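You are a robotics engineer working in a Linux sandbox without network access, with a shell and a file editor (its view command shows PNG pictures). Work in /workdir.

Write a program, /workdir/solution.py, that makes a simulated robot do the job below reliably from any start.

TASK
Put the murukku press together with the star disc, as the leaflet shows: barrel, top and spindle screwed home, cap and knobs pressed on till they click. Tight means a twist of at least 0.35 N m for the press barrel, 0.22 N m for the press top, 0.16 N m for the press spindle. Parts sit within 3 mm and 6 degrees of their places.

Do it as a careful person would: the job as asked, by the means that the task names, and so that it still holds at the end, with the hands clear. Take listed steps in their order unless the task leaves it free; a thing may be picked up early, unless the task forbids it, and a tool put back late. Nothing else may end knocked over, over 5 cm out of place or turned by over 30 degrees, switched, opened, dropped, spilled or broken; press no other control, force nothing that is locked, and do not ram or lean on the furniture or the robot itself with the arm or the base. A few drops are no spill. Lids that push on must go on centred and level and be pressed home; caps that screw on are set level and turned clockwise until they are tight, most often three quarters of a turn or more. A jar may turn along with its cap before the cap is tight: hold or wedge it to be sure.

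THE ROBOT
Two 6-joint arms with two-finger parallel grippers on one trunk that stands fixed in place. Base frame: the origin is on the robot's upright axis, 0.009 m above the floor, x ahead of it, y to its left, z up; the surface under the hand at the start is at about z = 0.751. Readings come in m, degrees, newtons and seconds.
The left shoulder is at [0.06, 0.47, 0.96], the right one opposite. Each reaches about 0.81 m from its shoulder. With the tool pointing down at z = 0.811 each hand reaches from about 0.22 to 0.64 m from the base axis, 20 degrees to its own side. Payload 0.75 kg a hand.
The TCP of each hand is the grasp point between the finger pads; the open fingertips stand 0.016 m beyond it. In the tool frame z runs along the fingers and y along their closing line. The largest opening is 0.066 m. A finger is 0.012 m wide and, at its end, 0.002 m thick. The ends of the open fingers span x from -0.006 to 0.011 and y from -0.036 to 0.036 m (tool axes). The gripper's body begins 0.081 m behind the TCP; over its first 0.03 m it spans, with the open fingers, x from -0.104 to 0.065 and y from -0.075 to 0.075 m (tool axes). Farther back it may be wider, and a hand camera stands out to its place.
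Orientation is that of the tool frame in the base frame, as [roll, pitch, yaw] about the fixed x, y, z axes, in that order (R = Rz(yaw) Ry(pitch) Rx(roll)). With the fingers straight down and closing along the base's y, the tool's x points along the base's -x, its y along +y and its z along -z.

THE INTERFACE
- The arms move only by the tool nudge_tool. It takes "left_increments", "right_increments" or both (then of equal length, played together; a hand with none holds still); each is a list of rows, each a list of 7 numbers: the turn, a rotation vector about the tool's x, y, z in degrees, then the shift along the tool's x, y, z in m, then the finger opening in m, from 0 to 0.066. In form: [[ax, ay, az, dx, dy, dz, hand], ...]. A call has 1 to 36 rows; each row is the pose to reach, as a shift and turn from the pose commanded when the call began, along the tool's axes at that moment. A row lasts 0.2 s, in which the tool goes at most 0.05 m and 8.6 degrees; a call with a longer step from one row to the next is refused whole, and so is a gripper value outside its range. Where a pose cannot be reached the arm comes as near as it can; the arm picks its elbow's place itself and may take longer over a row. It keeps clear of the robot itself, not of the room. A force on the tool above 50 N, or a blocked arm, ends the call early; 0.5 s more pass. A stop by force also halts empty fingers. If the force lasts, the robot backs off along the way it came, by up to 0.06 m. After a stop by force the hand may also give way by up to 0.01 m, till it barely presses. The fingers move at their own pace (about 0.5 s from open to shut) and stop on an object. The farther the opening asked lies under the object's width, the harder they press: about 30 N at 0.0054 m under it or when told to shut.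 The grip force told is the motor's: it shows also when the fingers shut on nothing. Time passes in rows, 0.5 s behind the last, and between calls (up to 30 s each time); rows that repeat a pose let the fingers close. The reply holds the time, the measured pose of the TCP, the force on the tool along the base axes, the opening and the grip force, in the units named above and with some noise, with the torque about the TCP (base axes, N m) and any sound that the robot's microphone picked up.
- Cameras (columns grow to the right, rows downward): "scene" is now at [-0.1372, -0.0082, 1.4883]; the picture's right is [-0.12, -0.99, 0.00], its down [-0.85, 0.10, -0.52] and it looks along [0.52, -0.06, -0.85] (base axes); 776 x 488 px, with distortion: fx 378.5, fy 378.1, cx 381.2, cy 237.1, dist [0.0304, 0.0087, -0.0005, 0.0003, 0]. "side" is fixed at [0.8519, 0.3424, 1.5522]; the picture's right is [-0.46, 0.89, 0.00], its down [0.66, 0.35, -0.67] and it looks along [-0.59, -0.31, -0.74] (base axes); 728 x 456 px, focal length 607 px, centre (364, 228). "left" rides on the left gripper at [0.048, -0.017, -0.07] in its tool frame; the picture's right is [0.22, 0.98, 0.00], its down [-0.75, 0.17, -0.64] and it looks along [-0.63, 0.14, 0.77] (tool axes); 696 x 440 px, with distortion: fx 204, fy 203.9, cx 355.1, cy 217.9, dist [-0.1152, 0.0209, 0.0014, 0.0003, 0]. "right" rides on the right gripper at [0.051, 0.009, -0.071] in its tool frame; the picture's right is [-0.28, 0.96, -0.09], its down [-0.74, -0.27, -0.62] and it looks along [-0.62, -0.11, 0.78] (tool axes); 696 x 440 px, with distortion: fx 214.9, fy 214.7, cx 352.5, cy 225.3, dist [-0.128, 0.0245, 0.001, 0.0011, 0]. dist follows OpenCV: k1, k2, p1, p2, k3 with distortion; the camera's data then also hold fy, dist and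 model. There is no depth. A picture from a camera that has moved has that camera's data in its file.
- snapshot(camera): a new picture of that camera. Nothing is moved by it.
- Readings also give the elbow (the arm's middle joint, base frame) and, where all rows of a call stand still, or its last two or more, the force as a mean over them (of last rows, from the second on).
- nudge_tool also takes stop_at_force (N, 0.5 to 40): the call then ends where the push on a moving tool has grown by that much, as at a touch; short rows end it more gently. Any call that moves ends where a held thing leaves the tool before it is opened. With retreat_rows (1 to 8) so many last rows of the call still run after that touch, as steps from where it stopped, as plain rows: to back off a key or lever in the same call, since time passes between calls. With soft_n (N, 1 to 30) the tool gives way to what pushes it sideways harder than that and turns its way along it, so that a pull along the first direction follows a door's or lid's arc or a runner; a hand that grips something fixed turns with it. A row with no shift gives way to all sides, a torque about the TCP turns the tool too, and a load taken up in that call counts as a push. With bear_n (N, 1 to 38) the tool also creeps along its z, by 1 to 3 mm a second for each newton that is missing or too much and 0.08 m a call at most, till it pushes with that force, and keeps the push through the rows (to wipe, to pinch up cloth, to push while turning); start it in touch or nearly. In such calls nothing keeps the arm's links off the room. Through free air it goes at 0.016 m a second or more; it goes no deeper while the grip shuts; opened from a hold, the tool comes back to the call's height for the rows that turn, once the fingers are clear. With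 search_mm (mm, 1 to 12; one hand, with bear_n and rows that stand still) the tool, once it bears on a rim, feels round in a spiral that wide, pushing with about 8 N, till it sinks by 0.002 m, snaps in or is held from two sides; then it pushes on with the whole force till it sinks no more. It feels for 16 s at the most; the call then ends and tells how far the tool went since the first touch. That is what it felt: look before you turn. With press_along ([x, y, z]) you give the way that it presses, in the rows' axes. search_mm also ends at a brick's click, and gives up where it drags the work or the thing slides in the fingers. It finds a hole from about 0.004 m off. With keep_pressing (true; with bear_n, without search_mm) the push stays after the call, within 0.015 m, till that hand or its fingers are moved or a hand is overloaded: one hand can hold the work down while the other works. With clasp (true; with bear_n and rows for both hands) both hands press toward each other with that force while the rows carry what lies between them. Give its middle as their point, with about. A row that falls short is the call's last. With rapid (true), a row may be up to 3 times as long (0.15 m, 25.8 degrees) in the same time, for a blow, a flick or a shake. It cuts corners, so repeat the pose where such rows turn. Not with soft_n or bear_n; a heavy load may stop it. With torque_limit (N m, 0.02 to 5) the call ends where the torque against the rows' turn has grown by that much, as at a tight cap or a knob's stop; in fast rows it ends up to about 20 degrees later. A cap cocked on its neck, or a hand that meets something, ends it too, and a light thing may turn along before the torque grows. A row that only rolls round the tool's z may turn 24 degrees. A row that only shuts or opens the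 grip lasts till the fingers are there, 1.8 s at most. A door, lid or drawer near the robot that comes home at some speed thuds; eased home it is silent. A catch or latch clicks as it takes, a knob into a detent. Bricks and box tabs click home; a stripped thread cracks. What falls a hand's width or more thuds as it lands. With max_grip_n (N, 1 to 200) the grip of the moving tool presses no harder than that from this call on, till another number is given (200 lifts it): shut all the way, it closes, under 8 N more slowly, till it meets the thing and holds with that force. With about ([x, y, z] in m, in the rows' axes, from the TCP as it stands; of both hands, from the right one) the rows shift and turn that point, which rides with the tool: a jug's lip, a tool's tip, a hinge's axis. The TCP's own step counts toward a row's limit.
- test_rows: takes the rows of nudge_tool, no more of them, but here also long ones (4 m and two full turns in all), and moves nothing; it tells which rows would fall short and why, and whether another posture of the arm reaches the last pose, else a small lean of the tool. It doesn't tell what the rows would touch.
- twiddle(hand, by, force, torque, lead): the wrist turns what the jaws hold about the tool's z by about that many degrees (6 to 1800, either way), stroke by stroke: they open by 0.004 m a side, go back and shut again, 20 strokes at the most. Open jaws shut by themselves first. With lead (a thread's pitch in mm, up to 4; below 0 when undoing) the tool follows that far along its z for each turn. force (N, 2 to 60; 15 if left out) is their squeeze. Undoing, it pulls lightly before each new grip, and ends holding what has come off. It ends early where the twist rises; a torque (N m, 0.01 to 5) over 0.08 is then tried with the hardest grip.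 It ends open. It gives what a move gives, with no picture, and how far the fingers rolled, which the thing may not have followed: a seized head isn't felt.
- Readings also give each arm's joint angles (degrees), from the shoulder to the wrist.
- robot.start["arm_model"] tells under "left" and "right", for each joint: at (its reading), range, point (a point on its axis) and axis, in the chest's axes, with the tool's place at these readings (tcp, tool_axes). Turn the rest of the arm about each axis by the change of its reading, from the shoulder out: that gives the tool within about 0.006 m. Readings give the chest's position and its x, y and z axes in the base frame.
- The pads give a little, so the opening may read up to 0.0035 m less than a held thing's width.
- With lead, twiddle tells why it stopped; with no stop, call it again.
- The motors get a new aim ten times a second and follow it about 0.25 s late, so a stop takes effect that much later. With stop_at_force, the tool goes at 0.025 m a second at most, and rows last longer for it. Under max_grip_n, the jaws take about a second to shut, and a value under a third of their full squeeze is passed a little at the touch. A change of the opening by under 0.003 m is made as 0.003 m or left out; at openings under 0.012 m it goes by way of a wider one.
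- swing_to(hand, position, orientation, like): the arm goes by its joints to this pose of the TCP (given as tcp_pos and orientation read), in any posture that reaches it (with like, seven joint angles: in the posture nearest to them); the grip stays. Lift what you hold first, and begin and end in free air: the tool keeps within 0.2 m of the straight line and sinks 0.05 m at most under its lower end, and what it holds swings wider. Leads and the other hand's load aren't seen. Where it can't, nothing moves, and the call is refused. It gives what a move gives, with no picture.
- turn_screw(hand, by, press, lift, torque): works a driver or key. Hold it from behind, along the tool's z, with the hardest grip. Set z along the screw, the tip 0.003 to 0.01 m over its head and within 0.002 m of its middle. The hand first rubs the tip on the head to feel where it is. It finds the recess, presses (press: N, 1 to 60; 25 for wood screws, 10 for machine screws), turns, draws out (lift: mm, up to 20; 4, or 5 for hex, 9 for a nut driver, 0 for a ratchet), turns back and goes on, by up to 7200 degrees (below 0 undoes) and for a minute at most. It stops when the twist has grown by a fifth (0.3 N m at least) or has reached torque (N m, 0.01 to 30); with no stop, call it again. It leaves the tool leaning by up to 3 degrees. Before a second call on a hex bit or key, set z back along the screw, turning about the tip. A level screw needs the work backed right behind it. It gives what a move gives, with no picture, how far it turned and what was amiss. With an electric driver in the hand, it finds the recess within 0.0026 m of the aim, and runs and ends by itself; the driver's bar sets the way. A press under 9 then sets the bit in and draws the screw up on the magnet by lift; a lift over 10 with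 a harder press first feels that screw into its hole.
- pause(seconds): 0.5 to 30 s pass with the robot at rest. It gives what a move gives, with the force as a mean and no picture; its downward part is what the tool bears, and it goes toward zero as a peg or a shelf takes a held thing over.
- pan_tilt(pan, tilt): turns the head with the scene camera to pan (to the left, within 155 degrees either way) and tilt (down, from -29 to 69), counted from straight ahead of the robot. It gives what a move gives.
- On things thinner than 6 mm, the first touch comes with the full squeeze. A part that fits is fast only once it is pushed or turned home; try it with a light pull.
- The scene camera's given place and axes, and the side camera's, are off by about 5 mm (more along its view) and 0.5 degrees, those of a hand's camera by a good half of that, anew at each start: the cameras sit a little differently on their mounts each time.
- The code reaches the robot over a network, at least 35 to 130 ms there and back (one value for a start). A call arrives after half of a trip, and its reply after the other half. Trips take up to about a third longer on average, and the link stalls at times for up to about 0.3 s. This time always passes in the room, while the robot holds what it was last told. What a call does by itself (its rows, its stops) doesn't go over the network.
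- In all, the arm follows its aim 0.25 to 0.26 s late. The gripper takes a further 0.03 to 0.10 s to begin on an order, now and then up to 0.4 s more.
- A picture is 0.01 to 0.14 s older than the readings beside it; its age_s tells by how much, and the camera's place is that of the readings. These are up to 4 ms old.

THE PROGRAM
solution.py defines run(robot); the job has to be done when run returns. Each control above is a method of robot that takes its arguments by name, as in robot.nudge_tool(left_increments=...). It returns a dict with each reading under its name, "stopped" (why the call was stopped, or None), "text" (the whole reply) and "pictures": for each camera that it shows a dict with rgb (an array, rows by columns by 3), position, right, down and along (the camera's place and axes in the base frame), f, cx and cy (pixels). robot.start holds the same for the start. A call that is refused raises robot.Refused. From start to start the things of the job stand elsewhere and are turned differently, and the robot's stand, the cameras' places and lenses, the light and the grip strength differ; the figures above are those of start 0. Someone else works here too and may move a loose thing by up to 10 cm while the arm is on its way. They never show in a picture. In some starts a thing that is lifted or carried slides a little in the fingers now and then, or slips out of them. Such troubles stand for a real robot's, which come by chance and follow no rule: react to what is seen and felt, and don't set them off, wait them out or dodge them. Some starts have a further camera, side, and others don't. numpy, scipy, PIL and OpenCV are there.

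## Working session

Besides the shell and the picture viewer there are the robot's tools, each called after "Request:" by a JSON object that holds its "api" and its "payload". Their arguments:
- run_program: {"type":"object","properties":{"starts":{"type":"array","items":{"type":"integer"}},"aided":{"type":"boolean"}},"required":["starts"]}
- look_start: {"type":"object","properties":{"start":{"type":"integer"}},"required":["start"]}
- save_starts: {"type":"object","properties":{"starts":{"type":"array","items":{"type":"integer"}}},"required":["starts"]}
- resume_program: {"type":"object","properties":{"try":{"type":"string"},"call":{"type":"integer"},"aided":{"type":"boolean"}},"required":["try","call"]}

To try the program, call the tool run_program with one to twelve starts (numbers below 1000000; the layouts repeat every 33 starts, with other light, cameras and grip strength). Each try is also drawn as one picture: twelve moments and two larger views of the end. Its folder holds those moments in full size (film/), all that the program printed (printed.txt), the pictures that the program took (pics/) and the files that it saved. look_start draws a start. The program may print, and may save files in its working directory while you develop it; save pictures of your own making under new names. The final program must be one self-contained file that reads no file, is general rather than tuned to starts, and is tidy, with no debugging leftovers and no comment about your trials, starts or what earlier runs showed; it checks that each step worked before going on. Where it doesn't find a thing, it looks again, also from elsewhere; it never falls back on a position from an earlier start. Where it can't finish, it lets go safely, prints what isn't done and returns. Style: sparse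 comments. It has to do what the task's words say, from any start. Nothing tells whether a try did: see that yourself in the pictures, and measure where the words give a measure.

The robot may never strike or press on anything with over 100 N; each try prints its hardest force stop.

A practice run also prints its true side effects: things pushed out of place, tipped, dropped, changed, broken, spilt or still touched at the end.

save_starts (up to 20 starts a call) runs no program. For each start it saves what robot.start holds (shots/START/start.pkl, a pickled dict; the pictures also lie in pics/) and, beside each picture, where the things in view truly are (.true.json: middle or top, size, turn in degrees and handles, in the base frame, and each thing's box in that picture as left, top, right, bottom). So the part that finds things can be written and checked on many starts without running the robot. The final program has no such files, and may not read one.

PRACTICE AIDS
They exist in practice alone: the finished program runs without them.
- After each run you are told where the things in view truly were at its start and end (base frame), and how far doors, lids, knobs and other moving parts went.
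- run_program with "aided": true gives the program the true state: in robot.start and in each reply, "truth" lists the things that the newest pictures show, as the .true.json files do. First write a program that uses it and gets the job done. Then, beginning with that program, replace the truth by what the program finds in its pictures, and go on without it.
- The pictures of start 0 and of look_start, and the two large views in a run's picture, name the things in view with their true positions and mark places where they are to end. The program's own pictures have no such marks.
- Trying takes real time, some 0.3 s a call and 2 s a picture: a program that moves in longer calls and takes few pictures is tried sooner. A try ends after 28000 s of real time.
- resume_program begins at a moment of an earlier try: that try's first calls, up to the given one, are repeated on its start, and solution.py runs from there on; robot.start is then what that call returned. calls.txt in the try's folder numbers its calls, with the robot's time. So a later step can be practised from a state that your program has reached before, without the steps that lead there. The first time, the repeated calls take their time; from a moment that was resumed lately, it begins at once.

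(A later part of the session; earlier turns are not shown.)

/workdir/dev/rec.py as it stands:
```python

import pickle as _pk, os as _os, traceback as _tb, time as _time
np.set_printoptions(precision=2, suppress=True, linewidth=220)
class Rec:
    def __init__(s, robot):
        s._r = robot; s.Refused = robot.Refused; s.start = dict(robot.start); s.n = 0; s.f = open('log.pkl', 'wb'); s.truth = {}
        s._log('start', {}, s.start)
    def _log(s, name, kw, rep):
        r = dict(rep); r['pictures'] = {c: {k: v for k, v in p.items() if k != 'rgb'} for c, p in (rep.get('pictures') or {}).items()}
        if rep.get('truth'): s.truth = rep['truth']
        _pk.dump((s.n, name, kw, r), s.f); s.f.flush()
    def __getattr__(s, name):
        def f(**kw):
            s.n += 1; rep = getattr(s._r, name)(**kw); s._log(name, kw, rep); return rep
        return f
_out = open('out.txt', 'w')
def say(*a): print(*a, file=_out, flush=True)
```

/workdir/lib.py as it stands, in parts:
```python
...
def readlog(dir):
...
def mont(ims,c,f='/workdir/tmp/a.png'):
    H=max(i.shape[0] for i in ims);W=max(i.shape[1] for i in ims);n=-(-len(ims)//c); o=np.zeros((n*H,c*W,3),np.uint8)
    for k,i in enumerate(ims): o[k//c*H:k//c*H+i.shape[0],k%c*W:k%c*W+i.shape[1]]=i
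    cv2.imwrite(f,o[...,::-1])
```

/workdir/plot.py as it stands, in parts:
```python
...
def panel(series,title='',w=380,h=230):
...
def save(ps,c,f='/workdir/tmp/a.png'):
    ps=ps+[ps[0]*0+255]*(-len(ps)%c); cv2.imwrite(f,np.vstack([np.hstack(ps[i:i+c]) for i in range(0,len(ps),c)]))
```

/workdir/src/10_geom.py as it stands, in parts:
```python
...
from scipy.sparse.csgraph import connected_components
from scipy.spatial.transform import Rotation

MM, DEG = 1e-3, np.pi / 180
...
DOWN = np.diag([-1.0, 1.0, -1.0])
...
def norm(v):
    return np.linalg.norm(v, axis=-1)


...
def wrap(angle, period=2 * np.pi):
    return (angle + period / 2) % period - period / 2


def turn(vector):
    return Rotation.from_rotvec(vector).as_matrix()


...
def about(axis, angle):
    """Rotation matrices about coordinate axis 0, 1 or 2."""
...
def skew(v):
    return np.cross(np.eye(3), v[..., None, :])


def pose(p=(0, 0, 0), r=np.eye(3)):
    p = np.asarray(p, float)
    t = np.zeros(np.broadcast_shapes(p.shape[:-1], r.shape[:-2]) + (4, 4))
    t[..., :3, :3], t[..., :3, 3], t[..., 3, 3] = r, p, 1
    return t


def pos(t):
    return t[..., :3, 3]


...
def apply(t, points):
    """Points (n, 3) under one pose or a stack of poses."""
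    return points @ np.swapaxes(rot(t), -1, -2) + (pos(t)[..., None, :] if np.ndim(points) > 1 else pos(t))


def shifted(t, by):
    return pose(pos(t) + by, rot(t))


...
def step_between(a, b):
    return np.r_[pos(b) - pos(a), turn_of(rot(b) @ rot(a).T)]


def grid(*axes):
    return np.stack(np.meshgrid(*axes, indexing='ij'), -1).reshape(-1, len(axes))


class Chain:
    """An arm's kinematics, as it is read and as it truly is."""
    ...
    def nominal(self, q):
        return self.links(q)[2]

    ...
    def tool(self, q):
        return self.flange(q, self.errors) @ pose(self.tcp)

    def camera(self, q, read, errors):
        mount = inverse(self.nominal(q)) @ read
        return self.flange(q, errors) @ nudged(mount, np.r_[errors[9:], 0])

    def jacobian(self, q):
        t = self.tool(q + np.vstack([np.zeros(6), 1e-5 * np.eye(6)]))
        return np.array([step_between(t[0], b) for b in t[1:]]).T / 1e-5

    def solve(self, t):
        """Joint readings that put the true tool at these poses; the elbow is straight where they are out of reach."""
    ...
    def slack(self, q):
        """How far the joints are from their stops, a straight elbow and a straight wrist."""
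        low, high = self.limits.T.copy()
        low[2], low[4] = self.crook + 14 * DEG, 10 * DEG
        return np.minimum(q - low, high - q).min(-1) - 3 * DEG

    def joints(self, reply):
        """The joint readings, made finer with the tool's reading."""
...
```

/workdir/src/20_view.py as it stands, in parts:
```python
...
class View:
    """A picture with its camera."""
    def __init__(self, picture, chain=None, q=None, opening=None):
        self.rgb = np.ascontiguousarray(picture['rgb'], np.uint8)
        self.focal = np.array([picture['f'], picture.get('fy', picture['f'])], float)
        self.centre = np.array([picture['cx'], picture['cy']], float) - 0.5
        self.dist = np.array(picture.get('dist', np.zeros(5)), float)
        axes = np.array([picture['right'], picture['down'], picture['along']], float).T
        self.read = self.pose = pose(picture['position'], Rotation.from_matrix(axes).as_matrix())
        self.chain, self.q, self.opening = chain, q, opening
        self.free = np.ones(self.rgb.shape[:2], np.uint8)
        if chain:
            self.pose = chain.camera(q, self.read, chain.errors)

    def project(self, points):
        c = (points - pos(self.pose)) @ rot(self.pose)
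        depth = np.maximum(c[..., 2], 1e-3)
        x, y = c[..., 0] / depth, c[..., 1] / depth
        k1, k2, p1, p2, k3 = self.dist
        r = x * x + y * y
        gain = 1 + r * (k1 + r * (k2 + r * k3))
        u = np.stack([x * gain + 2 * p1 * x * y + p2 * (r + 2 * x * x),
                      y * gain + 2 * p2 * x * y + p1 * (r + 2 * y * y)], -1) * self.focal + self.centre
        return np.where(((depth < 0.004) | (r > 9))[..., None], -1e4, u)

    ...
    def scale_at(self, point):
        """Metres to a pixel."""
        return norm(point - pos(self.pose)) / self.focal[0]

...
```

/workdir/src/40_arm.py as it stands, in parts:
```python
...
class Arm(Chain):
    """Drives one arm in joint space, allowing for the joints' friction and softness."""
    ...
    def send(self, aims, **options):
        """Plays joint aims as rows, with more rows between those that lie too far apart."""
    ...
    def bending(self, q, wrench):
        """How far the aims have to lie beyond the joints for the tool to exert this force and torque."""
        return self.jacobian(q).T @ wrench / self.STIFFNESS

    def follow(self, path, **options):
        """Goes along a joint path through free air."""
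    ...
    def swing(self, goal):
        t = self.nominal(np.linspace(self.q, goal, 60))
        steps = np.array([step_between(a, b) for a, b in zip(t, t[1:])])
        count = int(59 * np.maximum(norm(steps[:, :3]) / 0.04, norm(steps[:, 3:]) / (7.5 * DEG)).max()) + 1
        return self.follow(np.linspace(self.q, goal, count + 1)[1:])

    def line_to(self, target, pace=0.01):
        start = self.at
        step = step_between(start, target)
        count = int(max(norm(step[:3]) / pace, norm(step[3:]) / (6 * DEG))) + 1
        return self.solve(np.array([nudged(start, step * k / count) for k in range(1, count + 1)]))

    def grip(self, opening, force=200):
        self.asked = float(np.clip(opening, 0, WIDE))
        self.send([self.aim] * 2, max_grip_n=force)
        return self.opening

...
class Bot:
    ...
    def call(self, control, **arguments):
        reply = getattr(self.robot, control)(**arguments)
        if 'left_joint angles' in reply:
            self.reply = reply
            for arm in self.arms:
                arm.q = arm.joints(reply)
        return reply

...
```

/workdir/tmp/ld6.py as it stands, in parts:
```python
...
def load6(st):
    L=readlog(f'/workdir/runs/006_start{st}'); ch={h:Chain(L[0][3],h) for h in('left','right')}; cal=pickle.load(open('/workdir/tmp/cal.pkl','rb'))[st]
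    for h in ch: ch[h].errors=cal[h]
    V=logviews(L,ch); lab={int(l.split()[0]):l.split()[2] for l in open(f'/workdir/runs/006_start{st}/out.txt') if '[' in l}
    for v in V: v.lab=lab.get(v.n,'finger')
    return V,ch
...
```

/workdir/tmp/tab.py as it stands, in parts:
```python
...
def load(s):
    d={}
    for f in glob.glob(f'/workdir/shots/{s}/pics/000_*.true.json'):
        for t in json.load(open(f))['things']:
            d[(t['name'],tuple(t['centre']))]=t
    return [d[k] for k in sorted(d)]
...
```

View /workdir/tmp/a.png

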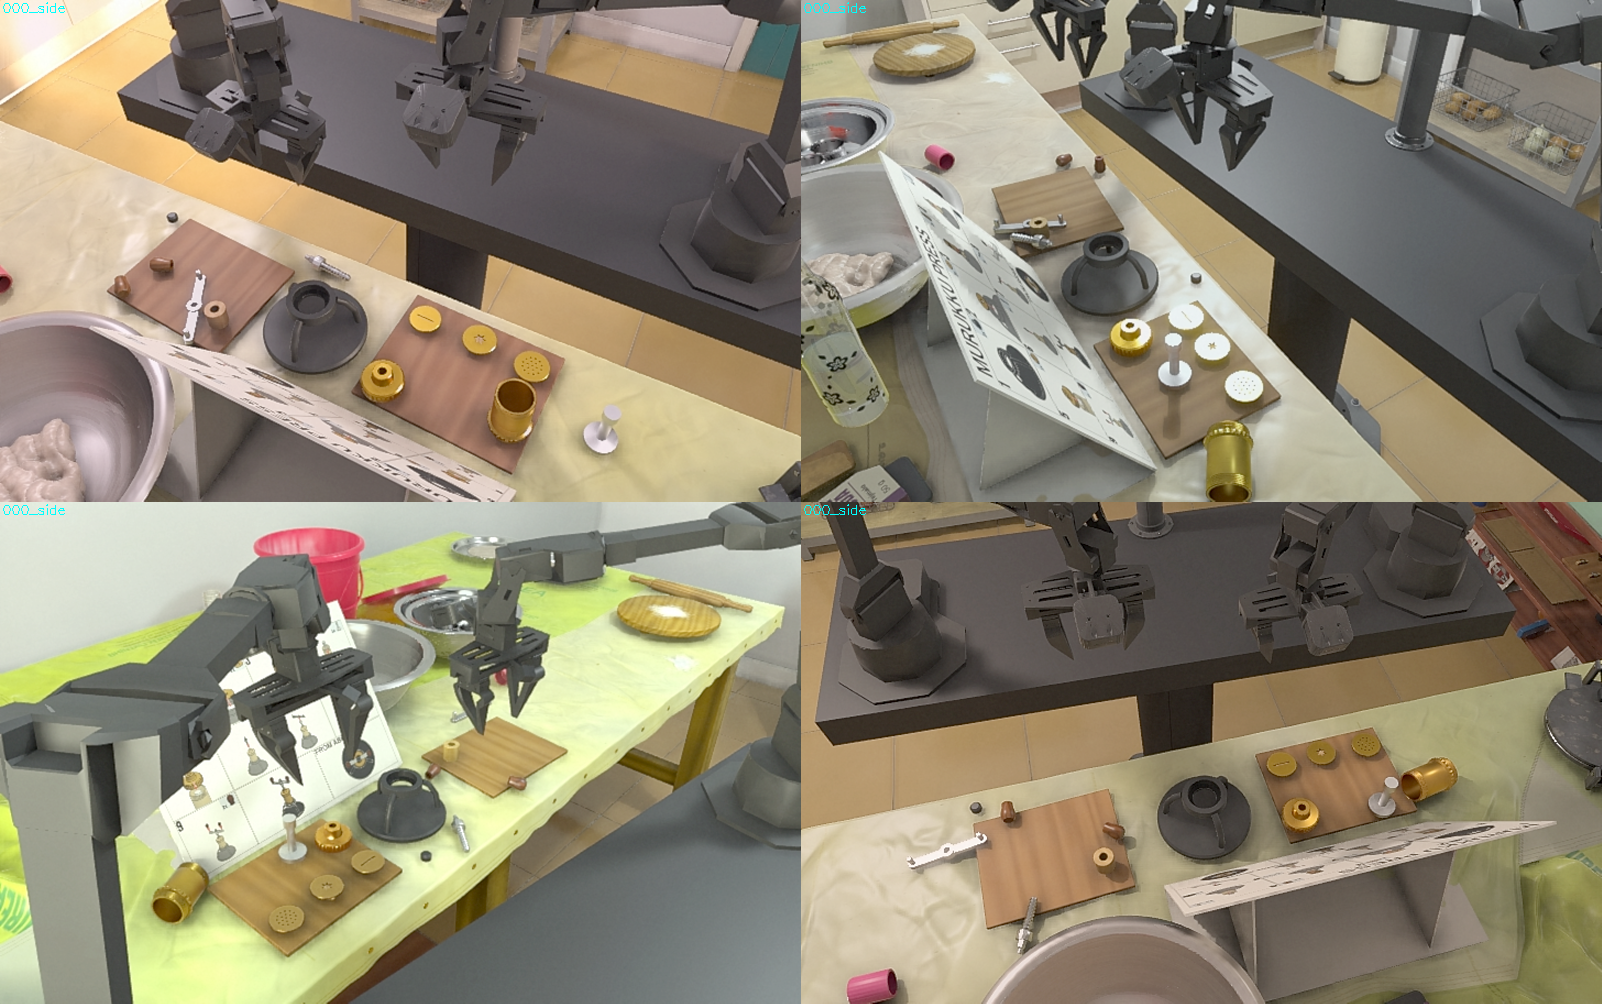

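```bash
cd /workdir && cat > src/15_hand.py <<'EOF'


def lattice(x, y, z, radius):
    """Balls (x, y, z, radius) that fill a box given by its spans in mm."""
    centres = grid(*[np.linspace(a + 0.7 * radius, b - 0.7 * radius, max(round((b - a) / radius / 1.2), 1))
                     for a, b in (x, y, z)])
    return np.c_[centres, np.full(len(centres), radius)] * MM


# A shut finger's corners at its tip, knuckle and root, in the tool frame.
FINGER = np.array([[(-2.3, 0, 16), (8, 0, 16), (8, 2, 16), (-2.3, 2, 16)],
                   [(-27, 7, -54), (26, 7, -47), (24, 28.5, -47), (-25, 23, -54)],
                   [(-20, 7, -84), (20, 7, -84), (20, 28, -84), (-20, 28, -84)]]) * MM
GRIPPER = np.vstack([lattice((-33, 33), (-76, 76), (-118, -81), 16), lattice((-113, -30), (-23, 23), (-140, -93), 17),
                     lattice((-32, 32), (-32, 32), (-230, -118), 30), lattice((36, 64), (-30, 30), (-84, -58), 17)])


def hand_balls(opening):
    rims = np.concatenate([FINGER, (FINGER + np.roll(FINGER, 1, 1)) / 2], 1)
    finger = np.vstack([rims[0] + share * (rims[1] - rims[0]) for share in np.linspace(0, 1, 9) ** 1.5])
    finger = np.pad(finger + opening / 2 * Y, ((0, 0), (0, 1)))
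    return np.vstack([finger, finger * [1, -1, 1, 1], GRIPPER])
EOF
python - <<'EOF'
import re
p='/workdir/src/20_view.py'; s=open(p).read()
s=s.replace("""            self.pose = chain.camera(q, self.read, chain.errors)
""","""            self.pose = chain.camera(q, self.read, chain.errors)
            self.mask_fingers()

    def mask_fingers(self):
        corners = FINGER.reshape(-1, 3) + self.opening / 2 * Y
        h, w = self.free.shape
        rays = self.rays(grid(np.arange(1.5, h, 4), np.arange(1.5, w, 4))[:, ::-1])
        for side in (1, -1):
            cone = ConvexHull(np.vstack([apply(self.chain.tool(self.q), corners * [1, side, 1]) - pos(self.pose), 0 * X]))
            outside = (rays @ cone.equations[abs(cone.equations[:, 3]) < 1e-9, :3].T).max(1)
            self.free &= cv2.resize(outside.reshape(-1, (w + 2) // 4), (w, h)) > 0.014
""")
s="\n\n"+s
open(p,'w').write(s)
p='/workdir/src/10_geom.py'; s=open(p).read()
s=s.replace("from scipy.spatial.transform","from scipy.spatial import ConvexHull\nfrom scipy.spatial.transform")
open(p,'w').write(s)
p='/workdir/src/40_arm.py'; s=open(p).read()
s=s.replace("""    def grip(self""","""    def settle(self, target, point=None, across=0.3 * MM, up=0.8 * MM, tries=10):
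        \"\"\"Brings a point of the tool (given at the target) home, by the joints that can do it most finely.\"\"\"
        lever = 0 * X if point is None else point - pos(target)
        weigh = np.block([[np.eye(3), -skew(lever)], [np.zeros((3, 3)), np.eye(3)]])
        weigh /= np.array([across, across, up, 0.7 * DEG, 0.7 * DEG, 1.0 * DEG])[:, None]
        choices = grid(*[[0, 1]] * 6)[1:]
        for _ in range(tries):
            miss = weigh @ step_between(self.at, target)
            if max(norm(miss[:2]), abs(miss[2]), norm(miss[3:])) < 1:
                return True
            effect = weigh @ self.jacobian(self.q)
            moves = np.linalg.pinv(effect * choices[:, None]) @ miss
            scatter = choices * (0.025 * DEG + 0.12 * abs(np.sign(moves) * self.FRICTION - self.aim + self.q))
            left = norm(moves @ effect.T - miss) ** 2 + norm(scatter * norm(effect.T)) ** 2
            self.follow([self.q + moves[np.argmin(left)]])
        return False

    def grip(self""")
open(p,'w').write(s)
EOF
cat > mk.sh <<'EOF'
#!/bin/sh
cd /workdir && cat src/[0-9]*.py dev/rec.py "$@" > solution.py && python -m py_compile solution.py
EOF
chmod +x mk.sh
cat > dev/e2.py <<'EOF'
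def run(robot):
    robot = Rec(robot); bot = Bot(robot); T = {t['name']: t for t in robot.truth}
    st = {.413: 0, .407: 1, .43: 2}[T['press stand']['centre'][0]]
    cal = _pk.load(open('/workdir/tmp/cal.pkl', 'rb'))[st]; zt = T['press stand']['foot_top_z'][0]
    rng = np.random.default_rng(st)
    for a in bot.arms:
        a.errors = cal[a.name]; a.park = a.solve(pose([.3, .5 * a.side, 1.08], DOWN)); a.swing(a.park)
    a = bot.arms[1]
    for k in range(14):
        lean = rng.uniform(15, 80); p = np.array([rng.uniform(.36, .42), rng.uniform(-.1, .0), rng.uniform(.9, 1.0)])
        t = pose(p, about(2, (50 + rng.uniform(-30, 20)) * DEG) @ about(1, -lean * DEG) @ DOWN)
        if a.slack(a.solve(t)) < 0: continue
        a.swing(a.solve(shifted(t, .03 * Z))); a.follow(a.line_to(t)); o = ''
        for i in range(10):
            o += ' %.1f/%.1f/%.1f' % (norm((e := step_between(t, a.at))[:2]) / MM, e[2] / MM, norm(e[3:]) / DEG)
            if a.settle(t, tries=1): break
        b = a.at; path = a.line_to(shifted(b, -.004 * Z), .001 if k % 2 else .005); a.follow(path)
        say(int(lean), o, 'down', step_between(b, a.at)[:3] / MM)
    for lean, az, p in ((10, 0, (.44, -.62)), (35, 50, (.48, -.62))):
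        t = pose([*p, zt + .02], about(2, az * DEG) @ about(1, -lean * DEG) @ DOWN); a.grip(0)
        a.swing(a.solve(shifted(t, .15 * Z))); a.follow(a.line_to(t)); a.follow(a.line_to(shifted(t, -.012 * Z)))
        q0, aim0, t0 = a.q, a.aim, a.at
        for f in ((0, 0, 0), (0, 0, -4), (0, 0, -8), (0, 0, -12), (0, 0, -16), (3, 0, -16), (-3, 0, -16), (0, 2, -16), (0, -2, -16), (0, 0, -16), (0, 0, -8), (0, 0, 0)):
            s = a.send([aim0 + a.bending(q0, np.r_[f, 0, 0, 0])] * 8); r = bot.reply
            w = np.r_[r['right_wrist_force'], r['right_wrist_torque']]
            say(f, s, 'F', w[:3], 'd', step_between(t0, a.at)[:3] / MM, 'lag', (a.aim - a.q) / DEG, 'tau', -a.jacobian(a.q).T @ w)
            if s: break
        a.follow(a.line_to(shifted(t, .1 * Z)))
EOF
./mk.sh dev/e2.py; cat > tmp/t3.py <<'EOF'
from tmp.ld6 import *
V,ch=load6(0); ims=[]
for v in (V[20],V[3]):
    im=v.rgb.copy(); im[cv2.Canny(v.free*255,50,100)>0]=(255,0,0); ims.append(im[::-1,::-1])
S=pickle.load(open('shots/0/start.pkl','rb'))
for c in('side','scene'):
    v=View(S['pictures'][c]); im=cv2.resize((255*(v.rgb/255.)**.6).astype(np.uint8),None,fx=2,fy=2)
    k=ch['right']; t=k.tool(k.joints(S)); b=hand_balls(.066); P=apply(t,b[:,:3]); m=np.zeros(im.shape[:2],np.uint8)
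    for u,r,p in zip(v.project(P),b[:,3],P): cv2.circle(m,tuple(np.int32(u*2)),int(2*r/v.scale_at(p))+1,255,-1)
    im[cv2.Canny(m,50,100)>0]=(255,0,0); u=np.int32(v.project(apply(t,-.09*Z))*2); ims.append(im[max(u[1]-200,0):u[1]+200,max(u[0]-300,0):u[0]+300])
mont(ims,2)
EOF
python -m tmp.t3
```

```text
(no output)
```

View /workdir/tmp/a.png

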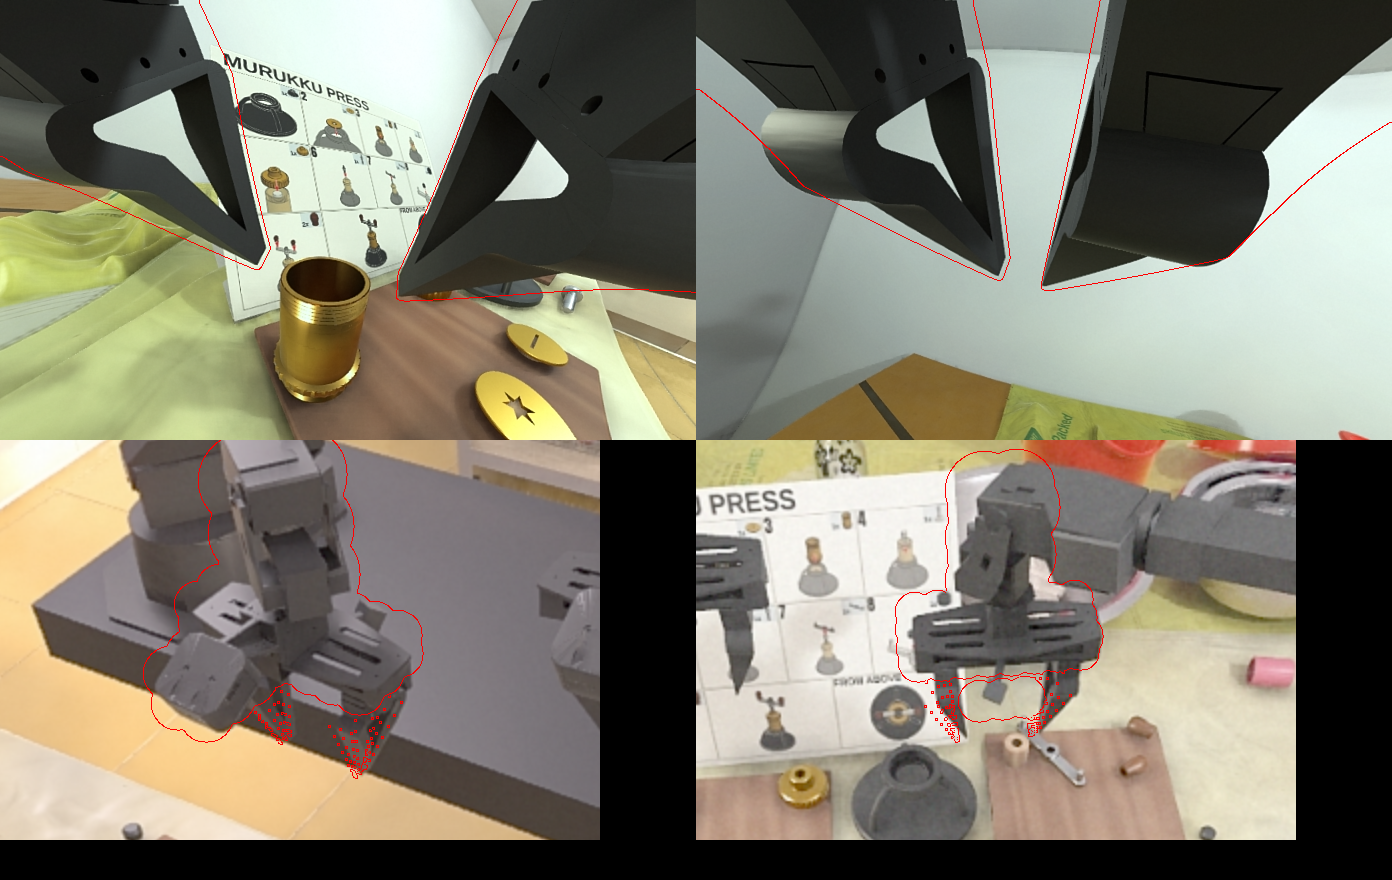

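Request:
{"api": "run_program", "payload": {"starts": [0], "aided": true}}

```text
start 0: the program ran to its end; ended at 177 s after 145 calls; force stops 1, the hardest at 50 N; side effects: none; picture: runs/007_start0/film.png
truly, at the start (base frame, m): press stand middle [0.413, -0.03, 0.79], turned -84.0 degrees; star disc middle [0.329, 0.19, 0.77], turned -84.0 degrees; press piston middle [0.388, 0.383, 0.788], turned 20.0 degrees; cross handle middle [0.467, -0.204, 0.772], turned 30.0 degrees; press barrel middle [0.428, 0.273, 0.797], turned -17.0 degrees; press top middle [0.448, 0.1, 0.776], turned -23.0 degrees; press spindle middle [0.308, -0.074, 0.761], turned 145.0 degrees; spindle cap middle [0.331, -0.365, 0.757], turned 45.0 degrees; wooden knob middle [0.489, -0.323, 0.771], turned -129.0 degrees; wooden knob middle [0.428, -0.299, 0.771], turned 114.0 degrees; spindle board middle [0.417, -0.233, 0.77], turned -94.0 degrees; ribbon disc middle [0.332, 0.107, 0.77], turned -92.0 degrees; disc board middle [0.387, 0.187, 0.76], turned -92.0 degrees; pinhole disc middle [0.336, 0.27, 0.77], turned -92.0 degrees; murukku leaflet middle [0.6, 0.104, 0.884], turned -90.0 degrees
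truly, at the end (base frame, m): press stand middle [0.413, -0.03, 0.79], turned -84.0 degrees; star disc middle [0.329, 0.19, 0.77], turned -84.0 degrees; press piston middle [0.388, 0.383, 0.788], turned 20.0 degrees; cross handle middle [0.467, -0.204, 0.772], turned 30.0 degrees; press barrel middle [0.428, 0.273, 0.797], turned -17.0 degrees; press top middle [0.448, 0.1, 0.776], turned -23.0 degrees; press spindle middle [0.308, -0.074, 0.761], turned 145.0 degrees; spindle cap middle [0.331, -0.365, 0.757], turned 45.0 degrees; wooden knob middle [0.489, -0.323, 0.771], turned -129.0 degrees; wooden knob middle [0.428, -0.299, 0.771], turned 114.0 degrees; bottle cap middle [0.564, -0.515, 0.769], turned -14.0 degrees; oil cup middle [0.75, -0.605, 0.78], turned -66.0 degrees; small steel bowl middle [0.765, -0.577, 0.798], turned -66.0 degrees; medium steel bowl middle [0.767, -0.575, 0.801], turned -66.0 degrees; steel cup middle [0.791, -0.557, 0.78], turned -66.0 degrees; press lever middle [0.455, 0.697, 0.819], turned to -0.0 degrees (shut 0.0, open 140.0)
truly, parts that move: press lever turns from 0 (shut) to 140 (open) degrees: -0 at the start, -0 to -0 on the way, -0 at the end; press plate turns from 0 (shut) to 112 (open) degrees: -0 at the start, -0 to -0 on the way, -0 at the end
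```

```bash
cd /workdir && cat runs/007_start0/out.txt
```

```text
56  0.2/1.7/0.3 0.4/-0.6/0.3 0.4/-0.7/0.3 0.8/-0.9/0.3 0.9/-1.0/0.3 1.6/-0.0/0.9 1.2/-1.9/0.4 0.8/-0.0/0.7 1.3/-1.6/0.3 0.8/-0.4/0.5 down [-0.55  0.4  -5.47]
74  1.4/4.0/0.3 1.3/-0.1/0.4 0.5/-1.1/0.4 0.8/-1.9/0.3 0.3/-0.5/0.8 0.5/1.0/1.3 2.0/-0.4/0.9 1.4/-1.9/0.7 0.5/-1.0/1.0 0.7/-1.1/1.2 down [-0.35 -0.37 -5.07]
26  0.6/2.1/0.3 0.9/-0.8/0.5 1.1/-2.7/0.5 2.0/-3.1/0.7 1.2/0.1/0.8 0.2/0.8/0.6 0.2/0.5/0.6 down [ 1.3   1.11 -4.3 ]
16  1.1/1.1/0.4 0.8/-1.8/0.4 0.5/3.6/1.0 0.6/-0.5/1.0 0.4/-0.6/1.0 0.4/-0.6/1.1 0.7/-0.6/1.0 0.8/0.5/1.3 0.8/0.6/1.5 0.6/0.7/1.5 down [ 1.1   0.81 -2.02]
39  1.1/7.9/1.0 0.2/-0.4/0.3 down [ 0.06  0.18 -4.98]
35  0.5/8.3/0.6 0.6/1.0/0.2 0.1/-2.6/0.4 1.0/0.4/0.4 0.4/0.2/0.5 0.4/0.2/0.5 0.4/0.2/0.5 1.4/-1.7/1.0 0.8/0.1/0.8 0.4/0.1/0.8 down [ 0.71  0.1  -4.6 ]
52  0.4/5.1/0.9 0.5/-1.0/0.5 0.6/-0.5/0.9 1.4/-1.4/0.8 1.3/-0.3/0.8 0.3/-0.5/0.9 0.3/-0.5/0.9 0.5/-0.8/0.8 0.8/0.9/1.3 0.9/-1.1/1.2 down [ 0.76  0.86 -0.23]
66  2.5/-0.1/0.8 0.8/-1.6/0.6 0.8/-1.3/0.9 0.4/-0.7/0.9 1.0/0.1/1.2 1.0/0.0/1.2 1.0/-0.9/1.1 0.8/-0.7/1.1 1.8/0.6/1.4 0.4/-0.3/1.2 down [ 0.16 -1.11 -4.96]
24  1.3/1.2/0.3 0.8/-2.3/0.2 0.8/-2.8/0.3 1.4/-0.8/0.3 0.8/-0.9/0.7 0.3/-0.1/0.5 down [-0.89 -1.2  -6.  ]
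41  2.2/5.0/0.6 1.1/-0.2/0.6 0.8/-1.4/0.6 1.1/-1.6/0.6 0.7/-0.6/1.1 0.8/-0.2/1.3 1.7/-1.8/0.7 0.1/-0.6/1.1 0.4/-0.7/1.2 0.8/-0.4/1.4 down [ 0.82  1.2  -5.56]
58  2.8/0.5/0.4 0.5/-2.2/0.6 0.3/-0.6/0.7 down [-1.09  1.74 -3.94]
(0, 0, 0) None F [-7.1  1.1 29.6] d [0. 0. 0.] lag [ 0.11  0.85  0.44  0.12 -0.2  -0.13] tau [ 0.65  9.84  2.62  0.   -1.13 -0.04]
(0, 0, -4) None F [-11.4   2.8  30.7] d [ 0.01 -0.1   0.  ] lag [ 0.17  1.51  0.65 -0.26  0.03  0.08] tau [ 0.78 10.04  1.5   0.1  -1.33 -0.07]
(0, 0, -8) None F [-7.6  2.7 35.6] d [-0.08 -0.09 -0.12] lag [ 0.14  2.16  0.88 -0.32  0.2   0.01] tau [ 0.23 12.25  3.63 -0.22 -0.99 -0.13]
(0, 0, -12) None F [-9.7  1.6 38.3] d [ 0.01 -0.11 -0.21] lag [ 0.1   2.8   1.11 -0.32  0.43 -0.2 ] tau [ 0.91 13.4   3.93  0.09 -0.78 -0.03]
(0, 0, -16) None F [-3.6  0.4 43. ] d [ 0.01 -0.22 -0.31] lag [ 0.05  3.46  1.31 -0.25  0.72 -0.44] tau [ 0.47 16.18  7.28 -0.29  0.22 -0.11]
(3, 0, -16) None F [-15.8   1.4  43.4] d [ 0.1   0.06 -0.31] lag [ 0.54  3.24  1.02  0.87 -0.06 -0.8 ] tau [ 1.88 14.16  2.4   0.34 -1.87 -0.02]
(-3, 0, -16) None F [-3.2  5.8 45.7] d [-0.1  -0.33 -0.41] lag [-0.55  3.66  1.62 -1.    1.48 -0.1 ] tau [-1.58 17.45  7.61 -0.77  0.35 -0.11]
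(0, 2, -16) None F [-12.1  -5.5  45.1] d [ 0.09  0.04 -0.31] lag [ 0.96  3.53  1.4   0.84  1.04 -0.33] tau [ 3.86 16.38  5.79  0.89 -0.12  0.09]
(0, -2, -16) None F [-10.3  11.6  41.7] d [-0.12 -0.25 -0.31] lag [-1.01  3.39  1.26 -0.79  0.31 -0.42] tau [-2.79 14.12  2.89 -0.76 -1.59  0.  ]
(0, 0, -16) None F [-5.6  0.8 41.1] d [-0.01 -0.04 -0.21] lag [ 0.    3.47  1.34 -0.13  0.63 -0.22] tau [ 0.59 15.4   6.39 -0.04  0.17 -0.02]
(0, 0, -8) None F [-6.3  1.5 34.1] d [ 0.01 -0.01 -0.11] lag [ 0.09  2.15  0.89 -0.15  0.21  0.2 ] tau [ 0.38 12.35  4.43 -0.   -0.3   0.02]
(0, 0, 0) None F [-9.6  2.7 28.4] d [-0.01  0.07  0.09] lag [ 0.01  0.87  0.44  0.53 -0.21 -0.32] tau [ 0.29  8.94  1.24  0.13 -1.62  0.11]
(0, 0, 0) None F [-26.7   7.5  28.8] d [-0. -0. -0.] lag [ 0.14  0.85 -0.45  0.1  -0.2  -0.07] tau [ 1.08  7.04 -4.86  1.23 -4.88 -0.2 ]
(0, 0, -4) None F [-26.7  11.   35.2] d [ 0.1  -0.11 -0.33] lag [ 0.06  1.49 -0.08 -1.1  -0.6  -0.05] tau [-0.25  9.41 -4.35  0.54 -5.86 -0.28]
(0, 0, -8) None F [-23.7  10.5  42.3] d [ 0.16 -0.14 -0.54] lag [-0.09  2.16  0.33 -2.03 -1.    0.46] tau [-0.67 12.74 -2.07 -0.39 -6.38 -0.28]
(0, 0, -12) stopped in row 2 (right hand): the force on the tool passed its limit at 50 N (the readings are from after the stop); the commanded pose is now the measured one F [-0.1  0.4 -0.4] d [ 1.92 -2.15  1.01] lag [0. 0. 0. 0. 0. 0.] tau [-0.04 -0.01  0.02  0.    0.2   0.04]
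```

```bash
cd /workdir && cat > tmp/t4.py <<'EOF'
from lib import *
L=readlog('runs/007_start0'); k=Chain(L[0][3],'right'); k.errors=pickle.load(open('tmp/cal.pkl','rb'))[0]['right']
k0=Chain(L[0][3],'right'); cmd=k0.nominal(k0.joints(L[0][3])); K=Arm.STIFFNESS
q=k.joints(L[0][3]); aim=q
for n,name,kw,r in L[1:]:
    if 'right_increments' not in kw: continue
    row=np.array(kw['right_increments'][-1]); cmd=cmd@pose(row[3:6],turn(row[:3]*DEG)); a=k0.solve(cmd); qq=k.joints(r)
    w=np.r_[r['right_wrist_force'],r['right_wrist_torque']]; tau=-k0.jacobian(qq).T@w
    if n<28 or 124<n<130: print(n,len(kw['right_increments']),'da',(a-aim)/DEG,'dq',(qq-q)/DEG,'lag',(a-qq)/DEG,'t/K',(tau/K/DEG)[1:3], '%.4f'%pos(k.tool(qq))[2])
    q,aim=qq,a
EOF
python -m tmp.t4
```

```text
2 14 da [-60.38 -44.77  31.66   0.57  11.01 -63.45] dq [-60.99 -44.05  31.3    1.64  10.98 -63.75] lag [ 0.61 -0.72  0.36 -1.07  0.03  0.31] t/K [0.19 0.69] 1.0802
3 30 da [  52.6    34.36   15.73  124.38  -78.44 -127.56] dq [  52.99   32.88   15.83  123.51  -78.08 -127.61] lag [ 0.22  0.77  0.26 -0.2  -0.33  0.36] t/K [0.41 0.16] 0.9217
4 3 da [  0.37   3.81   0.55  13.2    4.07 -12.74] dq [  0.44   3.51   0.38  12.31   3.05 -11.68] lag [ 0.15  1.06  0.43  0.69  0.69 -0.69] t/K [0.63 0.42] 0.9033
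5 1 da [ 0.    0.23 -0.    0.06  0.12 -0.15] dq [ 0.13  0.32  0.15  1.37  0.28 -1.24] lag [ 0.02  0.97  0.28 -0.63  0.52  0.4 ] t/K [0.76 0.51] 0.9011
6 1 da [ 0.    0.   -0.    0.38 -0.   -0.42] dq [-0.01  0.02  0.   -0.01  0.02  0.  ] lag [ 0.02  0.96  0.28 -0.24  0.5  -0.03] t/K [0.77 0.47] 0.9010
7 1 da [-0.    0.    0.    0.4  -0.   -0.44] dq [ 0.   -0.01  0.01 -0.39 -0.02  0.2 ] lag [ 0.02  0.97  0.27  0.55  0.52 -0.67] t/K [0.33 0.08] 0.9008
8 1 da [ 0.    0.    0.    0.78  0.   -0.63] dq [-0.01  0.01 -0.   -0.19  0.02  0.11] lag [ 0.04  0.96  0.27  1.53  0.5  -1.4 ] t/K [0.42 0.13] 0.9006
9 1 da [-0.    0.    0.    0.89  0.01 -0.67] dq [-0.01  0.11  0.16  3.4   0.49 -3.  ] lag [ 0.05  0.85  0.11 -0.98  0.02  0.92] t/K [0.77 0.42] 0.9016
10 1 da [-0.    0.    0.   -1.68  0.01  1.51] dq [ 0.01  0.03  0.02 -2.61 -0.1   2.6 ] lag [ 0.04  0.82  0.09 -0.04  0.13 -0.16] t/K [ 0.38 -0.09] 0.8998
11 1 da [ 0.   -0.   -0.    1.57  0.43 -1.74] dq [ 0.04 -0.01 -0.01  2.19  0.25 -2.43] lag [-0.01  0.83  0.1  -0.67  0.3   0.52] t/K [0.53 0.05] 0.9016
12 1 da [-0.51  0.   -0.   -3.03  0.44  2.67] dq [-0.25  0.01  0.02 -3.28  0.11  3.12] lag [-0.26  0.82  0.08 -0.42  0.64  0.07] t/K [ 0.32 -0.01] 0.9000
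13 1 da [ 0.   -0.    0.    1.57  0.14 -1.62] dq [-0.31 -0.   -0.02  0.02  0.42 -0.39] lag [ 0.05  0.82  0.11  1.13  0.35 -1.17] t/K [0.6  0.11] 0.9013
14 1 da [-0.    0.    0.   -0.56  0.21  0.52] dq [-0.01 -0.01  0.01  0.91  0.2  -0.68] lag [ 0.06  0.84  0.1  -0.34  0.37  0.03] t/K [0.45 0.26] 0.9023
15 1 da [-0.    0.77  0.45  1.54  0.57 -1.66] dq [ 0.02  0.85  0.1   1.07  0.69 -1.53] lag [ 0.03  0.76  0.45  0.14  0.26 -0.1 ] t/K [0.61 0.2 ] 0.8968
16 3 da [  1.59   1.6  -12.44  -1.13   9.38   2.26] dq [  1.56   1.58 -11.1   -0.53   9.12   1.78] lag [ 0.06  0.78 -0.89 -0.47  0.52  0.38] t/K [ 0.45 -0.35] 0.9809
17 3 da [ 0.02  3.99  1.57  4.89  4.24 -6.01] dq [ 0.    3.7   0.38  4.44  3.99 -5.48] lag [ 0.08  1.07  0.3  -0.02  0.77 -0.15] t/K [1.01 0.58] 0.9584
18 1 da [ 0.    0.29  0.35  0.19  0.32 -0.26] dq [ 0.02  0.47  0.31 -0.    0.79 -0.21] lag [ 0.06  0.9   0.34  0.18  0.29 -0.2 ] t/K [0.84 0.48] 0.9542
19 1 da [-0.    0.    0.19  0.93  0.14 -0.75] dq [-0.02  0.03  0.27  1.03  0.11 -0.67] lag [ 0.08  0.87  0.25  0.07  0.33 -0.28] t/K [0.88 0.62] 0.9533
20 1 da [ 0.    0.    0.    0.11  0.32 -0.3 ] dq [-0.    0.08  0.1  -0.11  0.22 -0.1 ] lag [ 0.08  0.79  0.16  0.29  0.43 -0.48] t/K [0.66 0.25] 0.9524
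21 1 da [ 0.    0.    0.    0.57  0.46 -0.53] dq [ 0.01  0.01  0.02  0.61  0.37 -0.61] lag [ 0.07  0.78  0.13  0.25  0.52 -0.4 ] t/K [0.92 0.48] 0.9539
22 1 da [ 0.    0.    0.    0.09  0.13 -0.03] dq [ 0.05  0.02 -0.02  0.67  0.32 -0.7 ] lag [ 0.02  0.77  0.15 -0.33  0.32  0.26] t/K [0.67 0.43] 0.9554
23 1 da [-0.    0.    0.   -0.69 -0.7   0.84] dq [-0.02 -0.01  0.01 -1.4  -0.08  1.41] lag [ 0.04  0.77  0.14  0.38 -0.29 -0.31] t/K [0.8 0.3] 0.9539
24 1 da [ 0.    0.    0.    1.16 -0.16 -1.07] dq [-0.01  0.08 -0.04  1.21 -0.63 -1.12] lag [ 0.05  0.69  0.18  0.33  0.18 -0.25] t/K [0.8  0.27] 0.9525
25 1 da [ 0.   -0.   -0.   -0.56  0.92  0.57] dq [ 0.    0.09  0.07 -0.29  0.82  0.39] lag [ 0.04  0.6   0.11  0.06  0.28 -0.08] t/K [0.88 0.16] 0.9534
26 1 da [ 0.   -0.    0.    0.55  0.04 -0.66] dq [-0.01  0.12 -0.01  0.1   0.3  -0.09] lag [ 0.05  0.48  0.12  0.52  0.01 -0.65] t/K [ 0.72 -0.02] 0.9533
27 1 da [-0.    0.    0.23  0.56  0.17 -0.66] dq [ 0.01  0.06 -0.04  1.17  0.06 -1.41] lag [ 0.04  0.42  0.38 -0.09  0.12  0.1 ] t/K [0.55 0.35] 0.9541
125 8 da [-0.02  0.67  0.2  -0.19  0.21  0.  ] dq [-0.05 -0.    0.01  0.19 -0.03 -0.21] lag [ 0.02  2.03  0.3  -2.92 -0.74  2.03] t/K [4.17 0.41] 0.7690
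126 8 da [-0.02  0.67  0.2  -0.19  0.21  0.  ] dq [ 0.02  0.02 -0.02 -0.14  0.03  0.07] lag [-0.03  2.68  0.52 -2.98 -0.56  1.96] t/K [5.08 0.96] 0.7689
127 8 da [-0.02  0.67  0.2  -0.19  0.21  0.  ] dq [ 0.05  0.02 -0.01 -0.19 -0.03  0.21] lag [-0.09  3.33  0.73 -2.98 -0.32  1.76] t/K [5.56 1.04] 0.7688
128 8 da [-0.02  0.67  0.2  -0.19  0.21  0.  ] dq [ 0.05  0.    0.02 -0.26 -0.09  0.24] lag [-0.16  4.    0.91 -2.91 -0.01  1.52] t/K [6.7  1.89] 0.7687
129 8 da [ 0.61 -0.21 -0.29  0.74 -0.79  0.03] dq [ 0.12 -0.   -0.01 -0.34  0.01  0.36] lag [ 0.34  3.79  0.63 -1.83 -0.82  1.19] t/K [5.88 0.66] 0.7687
```

```bash
cd /workdir && cat > tmp/t4.py <<'EOF'
from lib import *
import plot
L=readlog('runs/007_start0'); k0=Chain(L[0][3],'right'); cmd=k0.nominal(k0.joints(L[0][3])); K=Arm.STIFFNESS
D=[]
for n,name,kw,r in L[1:]:
    if 'right_increments' not in kw: continue
    row=np.array(kw['right_increments'][-1]); cmd=cmd@pose(row[3:6],turn(row[:3]*DEG)); a=k0.solve(cmd); qq=k0.joints(r)
    w=np.r_[r['right_wrist_force'],r['right_wrist_torque']]; tau=-k0.jacobian(qq).T@w
    D.append(np.r_[n,(a-qq)/DEG,tau/K/DEG,qq/DEG,step_between(k0.nominal(qq),cmd)/np.r_[[MM]*3,[DEG]*3]])
    ex=[l for l in r['text'].split('\n') if l.split(':')[0] not in r]
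    if ex or 119<n<125: print(n,len(kw['right_increments']),ex,D[-1][13:],pos(k0.nominal(qq))*1000)
D=np.array(D); np.save('tmp/D.npy',D)
EOF
python -m tmp.t4; cat plot.py
```

```text
120 2 [] [ 69.35  24.31 101.49 -84.06  36.51 106.46  -1.24  -0.95  -8.75  -0.8    0.48   0.19] [362.51  -2.61 929.51]
121 25 [] [-24.62   9.02 108.81   7.23  53.59 -31.29   0.52  -2.91  11.94  -1.47  -0.92  -0.21] [ 433.5  -619.    910.51]
122 14 [] [-24.18  26.52 114.9    9.    28.84 -34.41  -1.87  -3.46   0.19  -1.25   0.23   0.08] [ 439.41 -623.91  771.22]
123 2 [] [-24.1   26.62 115.74   9.25  26.82 -34.76  -4.16  -3.03  -9.82  -0.94   1.08   0.15] [ 439.6  -624.01  768.5 ]
124 8 [] [-24.1   26.62 115.74   9.25  26.82 -34.76  -4.16  -3.03  -9.82  -0.94   1.08   0.15] [ 439.6  -624.01  768.5 ]
import cv2,numpy as np
COL=[(200,0,0),(0,0,220),(0,150,0),(0,150,200),(180,0,180),(0,0,0)]
def panel(series,title='',w=380,h=230):
    im=np.full((h,w,3),255,np.uint8)
    X=np.concatenate([np.ravel(s[0]) for s in series]);Y=np.concatenate([np.ravel(s[1]) for s in series])
    x0,x1,y0,y1=np.nanmin(X),np.nanmax(X)+1e-9,np.nanmin(Y),np.nanmax(Y)+1e-9
    f=lambda x,y:(int(40+(x-x0)/(x1-x0)*(w-50)),int(h-20-(y-y0)/(y1-y0)*(h-40)))
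    for k in range(5):
        x=x0+(x1-x0)*k/4;y=y0+(y1-y0)*k/4
        cv2.line(im,f(x,y0),f(x,y1),(225,)*3);cv2.line(im,f(x0,y),f(x1,y),(225,)*3)
        cv2.putText(im,'%.3g'%x,(f(x,y0)[0]-15,h-5),0,.33,(0,0,0));cv2.putText(im,'%.3g'%y,(0,f(x0,y)[1]+3),0,.33,(0,0,0))
    for s,c in zip(series,COL*5):
        P=[f(x,y) for x,y in zip(np.ravel(s[0]),np.ravel(s[1])) if np.isfinite(x+y)]
        for p in P: cv2.circle(im,p,1,c,-1)
        if len(s)>2: cv2.polylines(im,[np.array(P)],False,c)
    cv2.putText(im,title,(45,12),0,.45,(0,0,0));return im
def save(ps,c,f='/workdir/tmp/a.png'):
    ps=ps+[ps[0]*0+255]*(-len(ps)%c); cv2.imwrite(f,np.vstack([np.hstack(ps[i:i+c]) for i in range(0,len(ps),c)]))
```

```bash
cd /workdir && python -c "
import numpy as np,plot
D=np.load('tmp/D.npy')[:-3]
plot.save([plot.panel([(D[:,0],D[:,1+j],1),(D[:,0],D[:,7+j],1)],'j%d lag(blue) tau/K(red)'%(j+1),760,260) for j in range(6)]+[plot.panel([(D[:,0],D[:,16],1),(D[:,0],D[:,17],1)],'q4 q5',760,260)],2)
"
```

```text
(no output)
```

View /workdir/tmp/a.png

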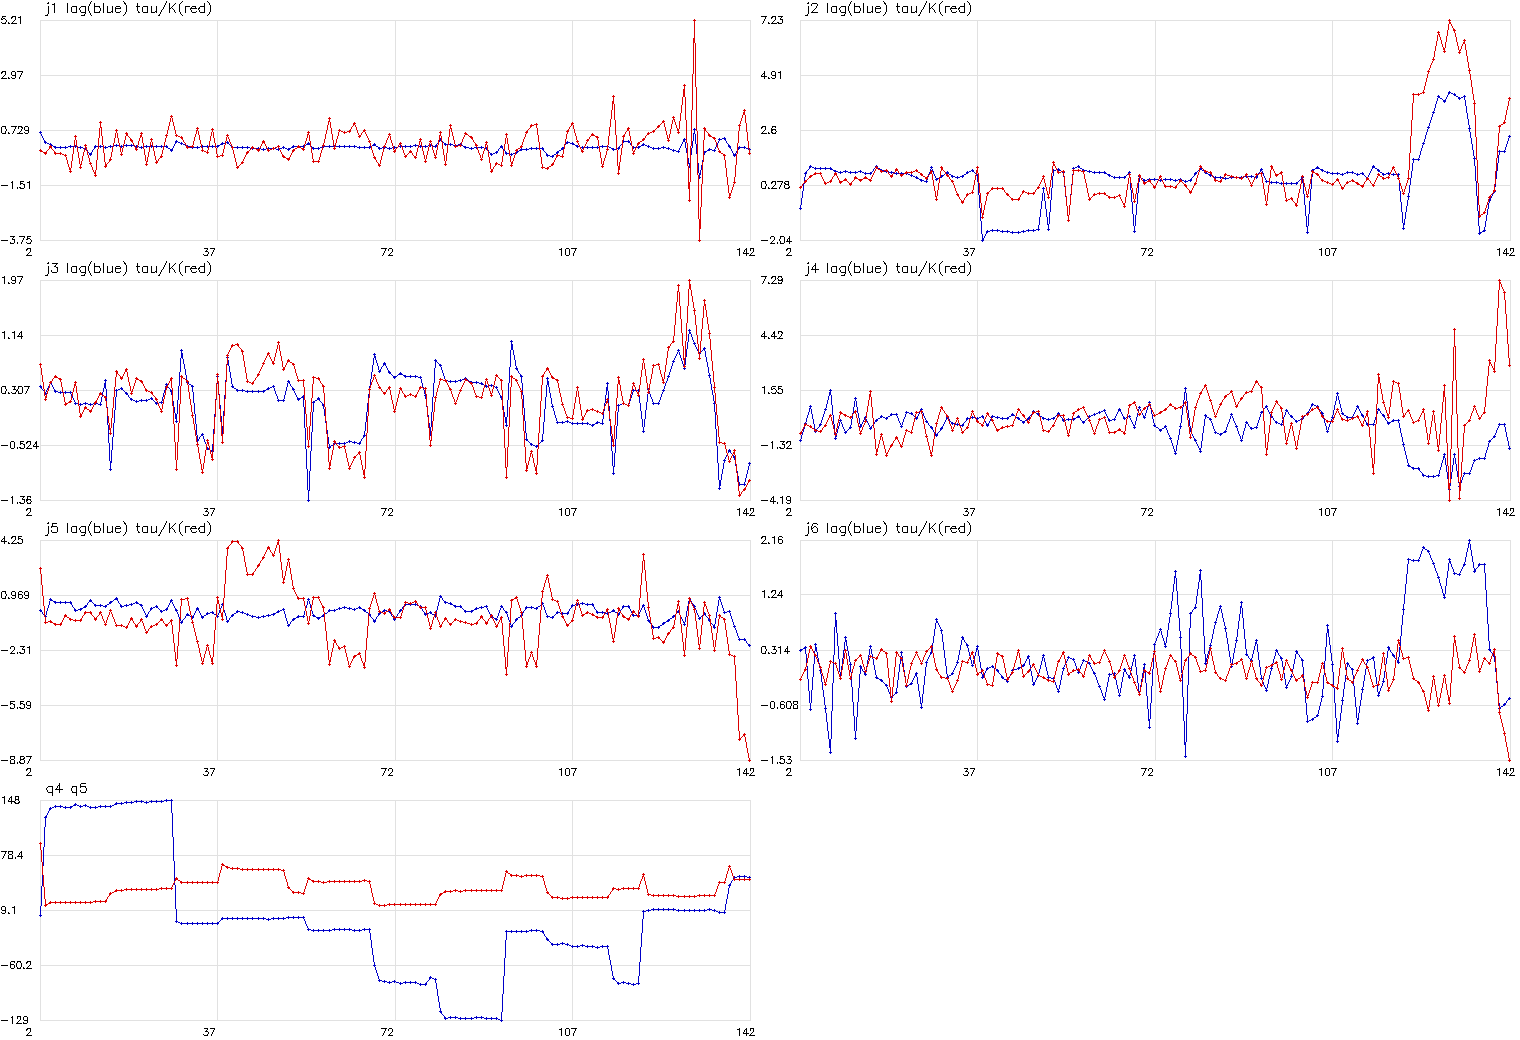

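```bash
cd /workdir && cat > dev/e3.py <<'EOF'
def run(robot):
    robot = Rec(robot); bot = Bot(robot)
    for a in bot.arms:
        a.park = a.solve(pose([.3, .5 * a.side, 1.08], DOWN)); a.swing(a.park)
    a = bot.arms[1]
    t = pose([.4, -.05, .95], about(2, 50 * DEG) @ about(1, -25 * DEG) @ DOWN)
    a.swing(a.solve(shifted(t, .03 * Z))); a.follow(a.line_to(t))
    def rows(*r): bot.call('nudge_tool', right_increments=[list(map(float, x)) + [.066] for x in r])
    E = np.eye(6)
    say(robot.n, 'tiny')
    for i in range(12): rows(E[4] * 1e-6 * (-1) ** i)
    say(robot.n, 'roll.05')
    for i in range(40): rows(E[2] * .05)
    say(robot.n, 'y.15mm')
    for i in range(40): rows(E[4] * .00015)
    say(robot.n, 'q4.06')
    for i in range(40): a.send([a.aim + E[3] * .06 * DEG])
    say(robot.n, 'q5.06')
    for i in range(40): a.send([a.aim + E[4] * .06 * DEG])
    say(robot.n, 'q4.06x3')
    for i in range(40): a.send([a.aim + E[3] * .06 * DEG] * 3)
    say(robot.n, 'end')
EOF
./mk.sh dev/e3.py; cat > tmp/t5.py <<'EOF'
from lib import *
import plot
d=sys.argv[1]
L=readlog(d); k0=Chain(L[0][3],'right'); cmd=k0.nominal(k0.joints(L[0][3])); D={}
for n,name,kw,r in L[1:]:
    if 'right_increments' not in kw: continue
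    row=np.array(kw['right_increments'][-1]); cmd=cmd@pose(row[3:6],turn(row[:3]*DEG)); D[n]=np.r_[k0.solve(cmd)/DEG,k0.joints(r)/DEG,np.array(r['right_tcp_pos'])*1000,r['right_orientation']]
S=[l.split() for l in open(d+'/out.txt')]; P=[]
for (a,t),(b,_) in zip(S,S[1:]):
    n=np.arange(int(a),int(b)+1); M=np.array([D[i] for i in n]); M=M-M[0]
    P+=[plot.panel([(n,M[:,6+j],1) for j in range(6)],t+' q: b r g y m k',500,190),plot.panel([(n,M[:,12+j],1) for j in range(3)],'xyz',400,190),plot.panel([(n,wrap(M[:,15+j],360),1) for j in range(3)],'rpy',400,190)]
plot.save(P,3)
EOF
```

```text
(no output)
```

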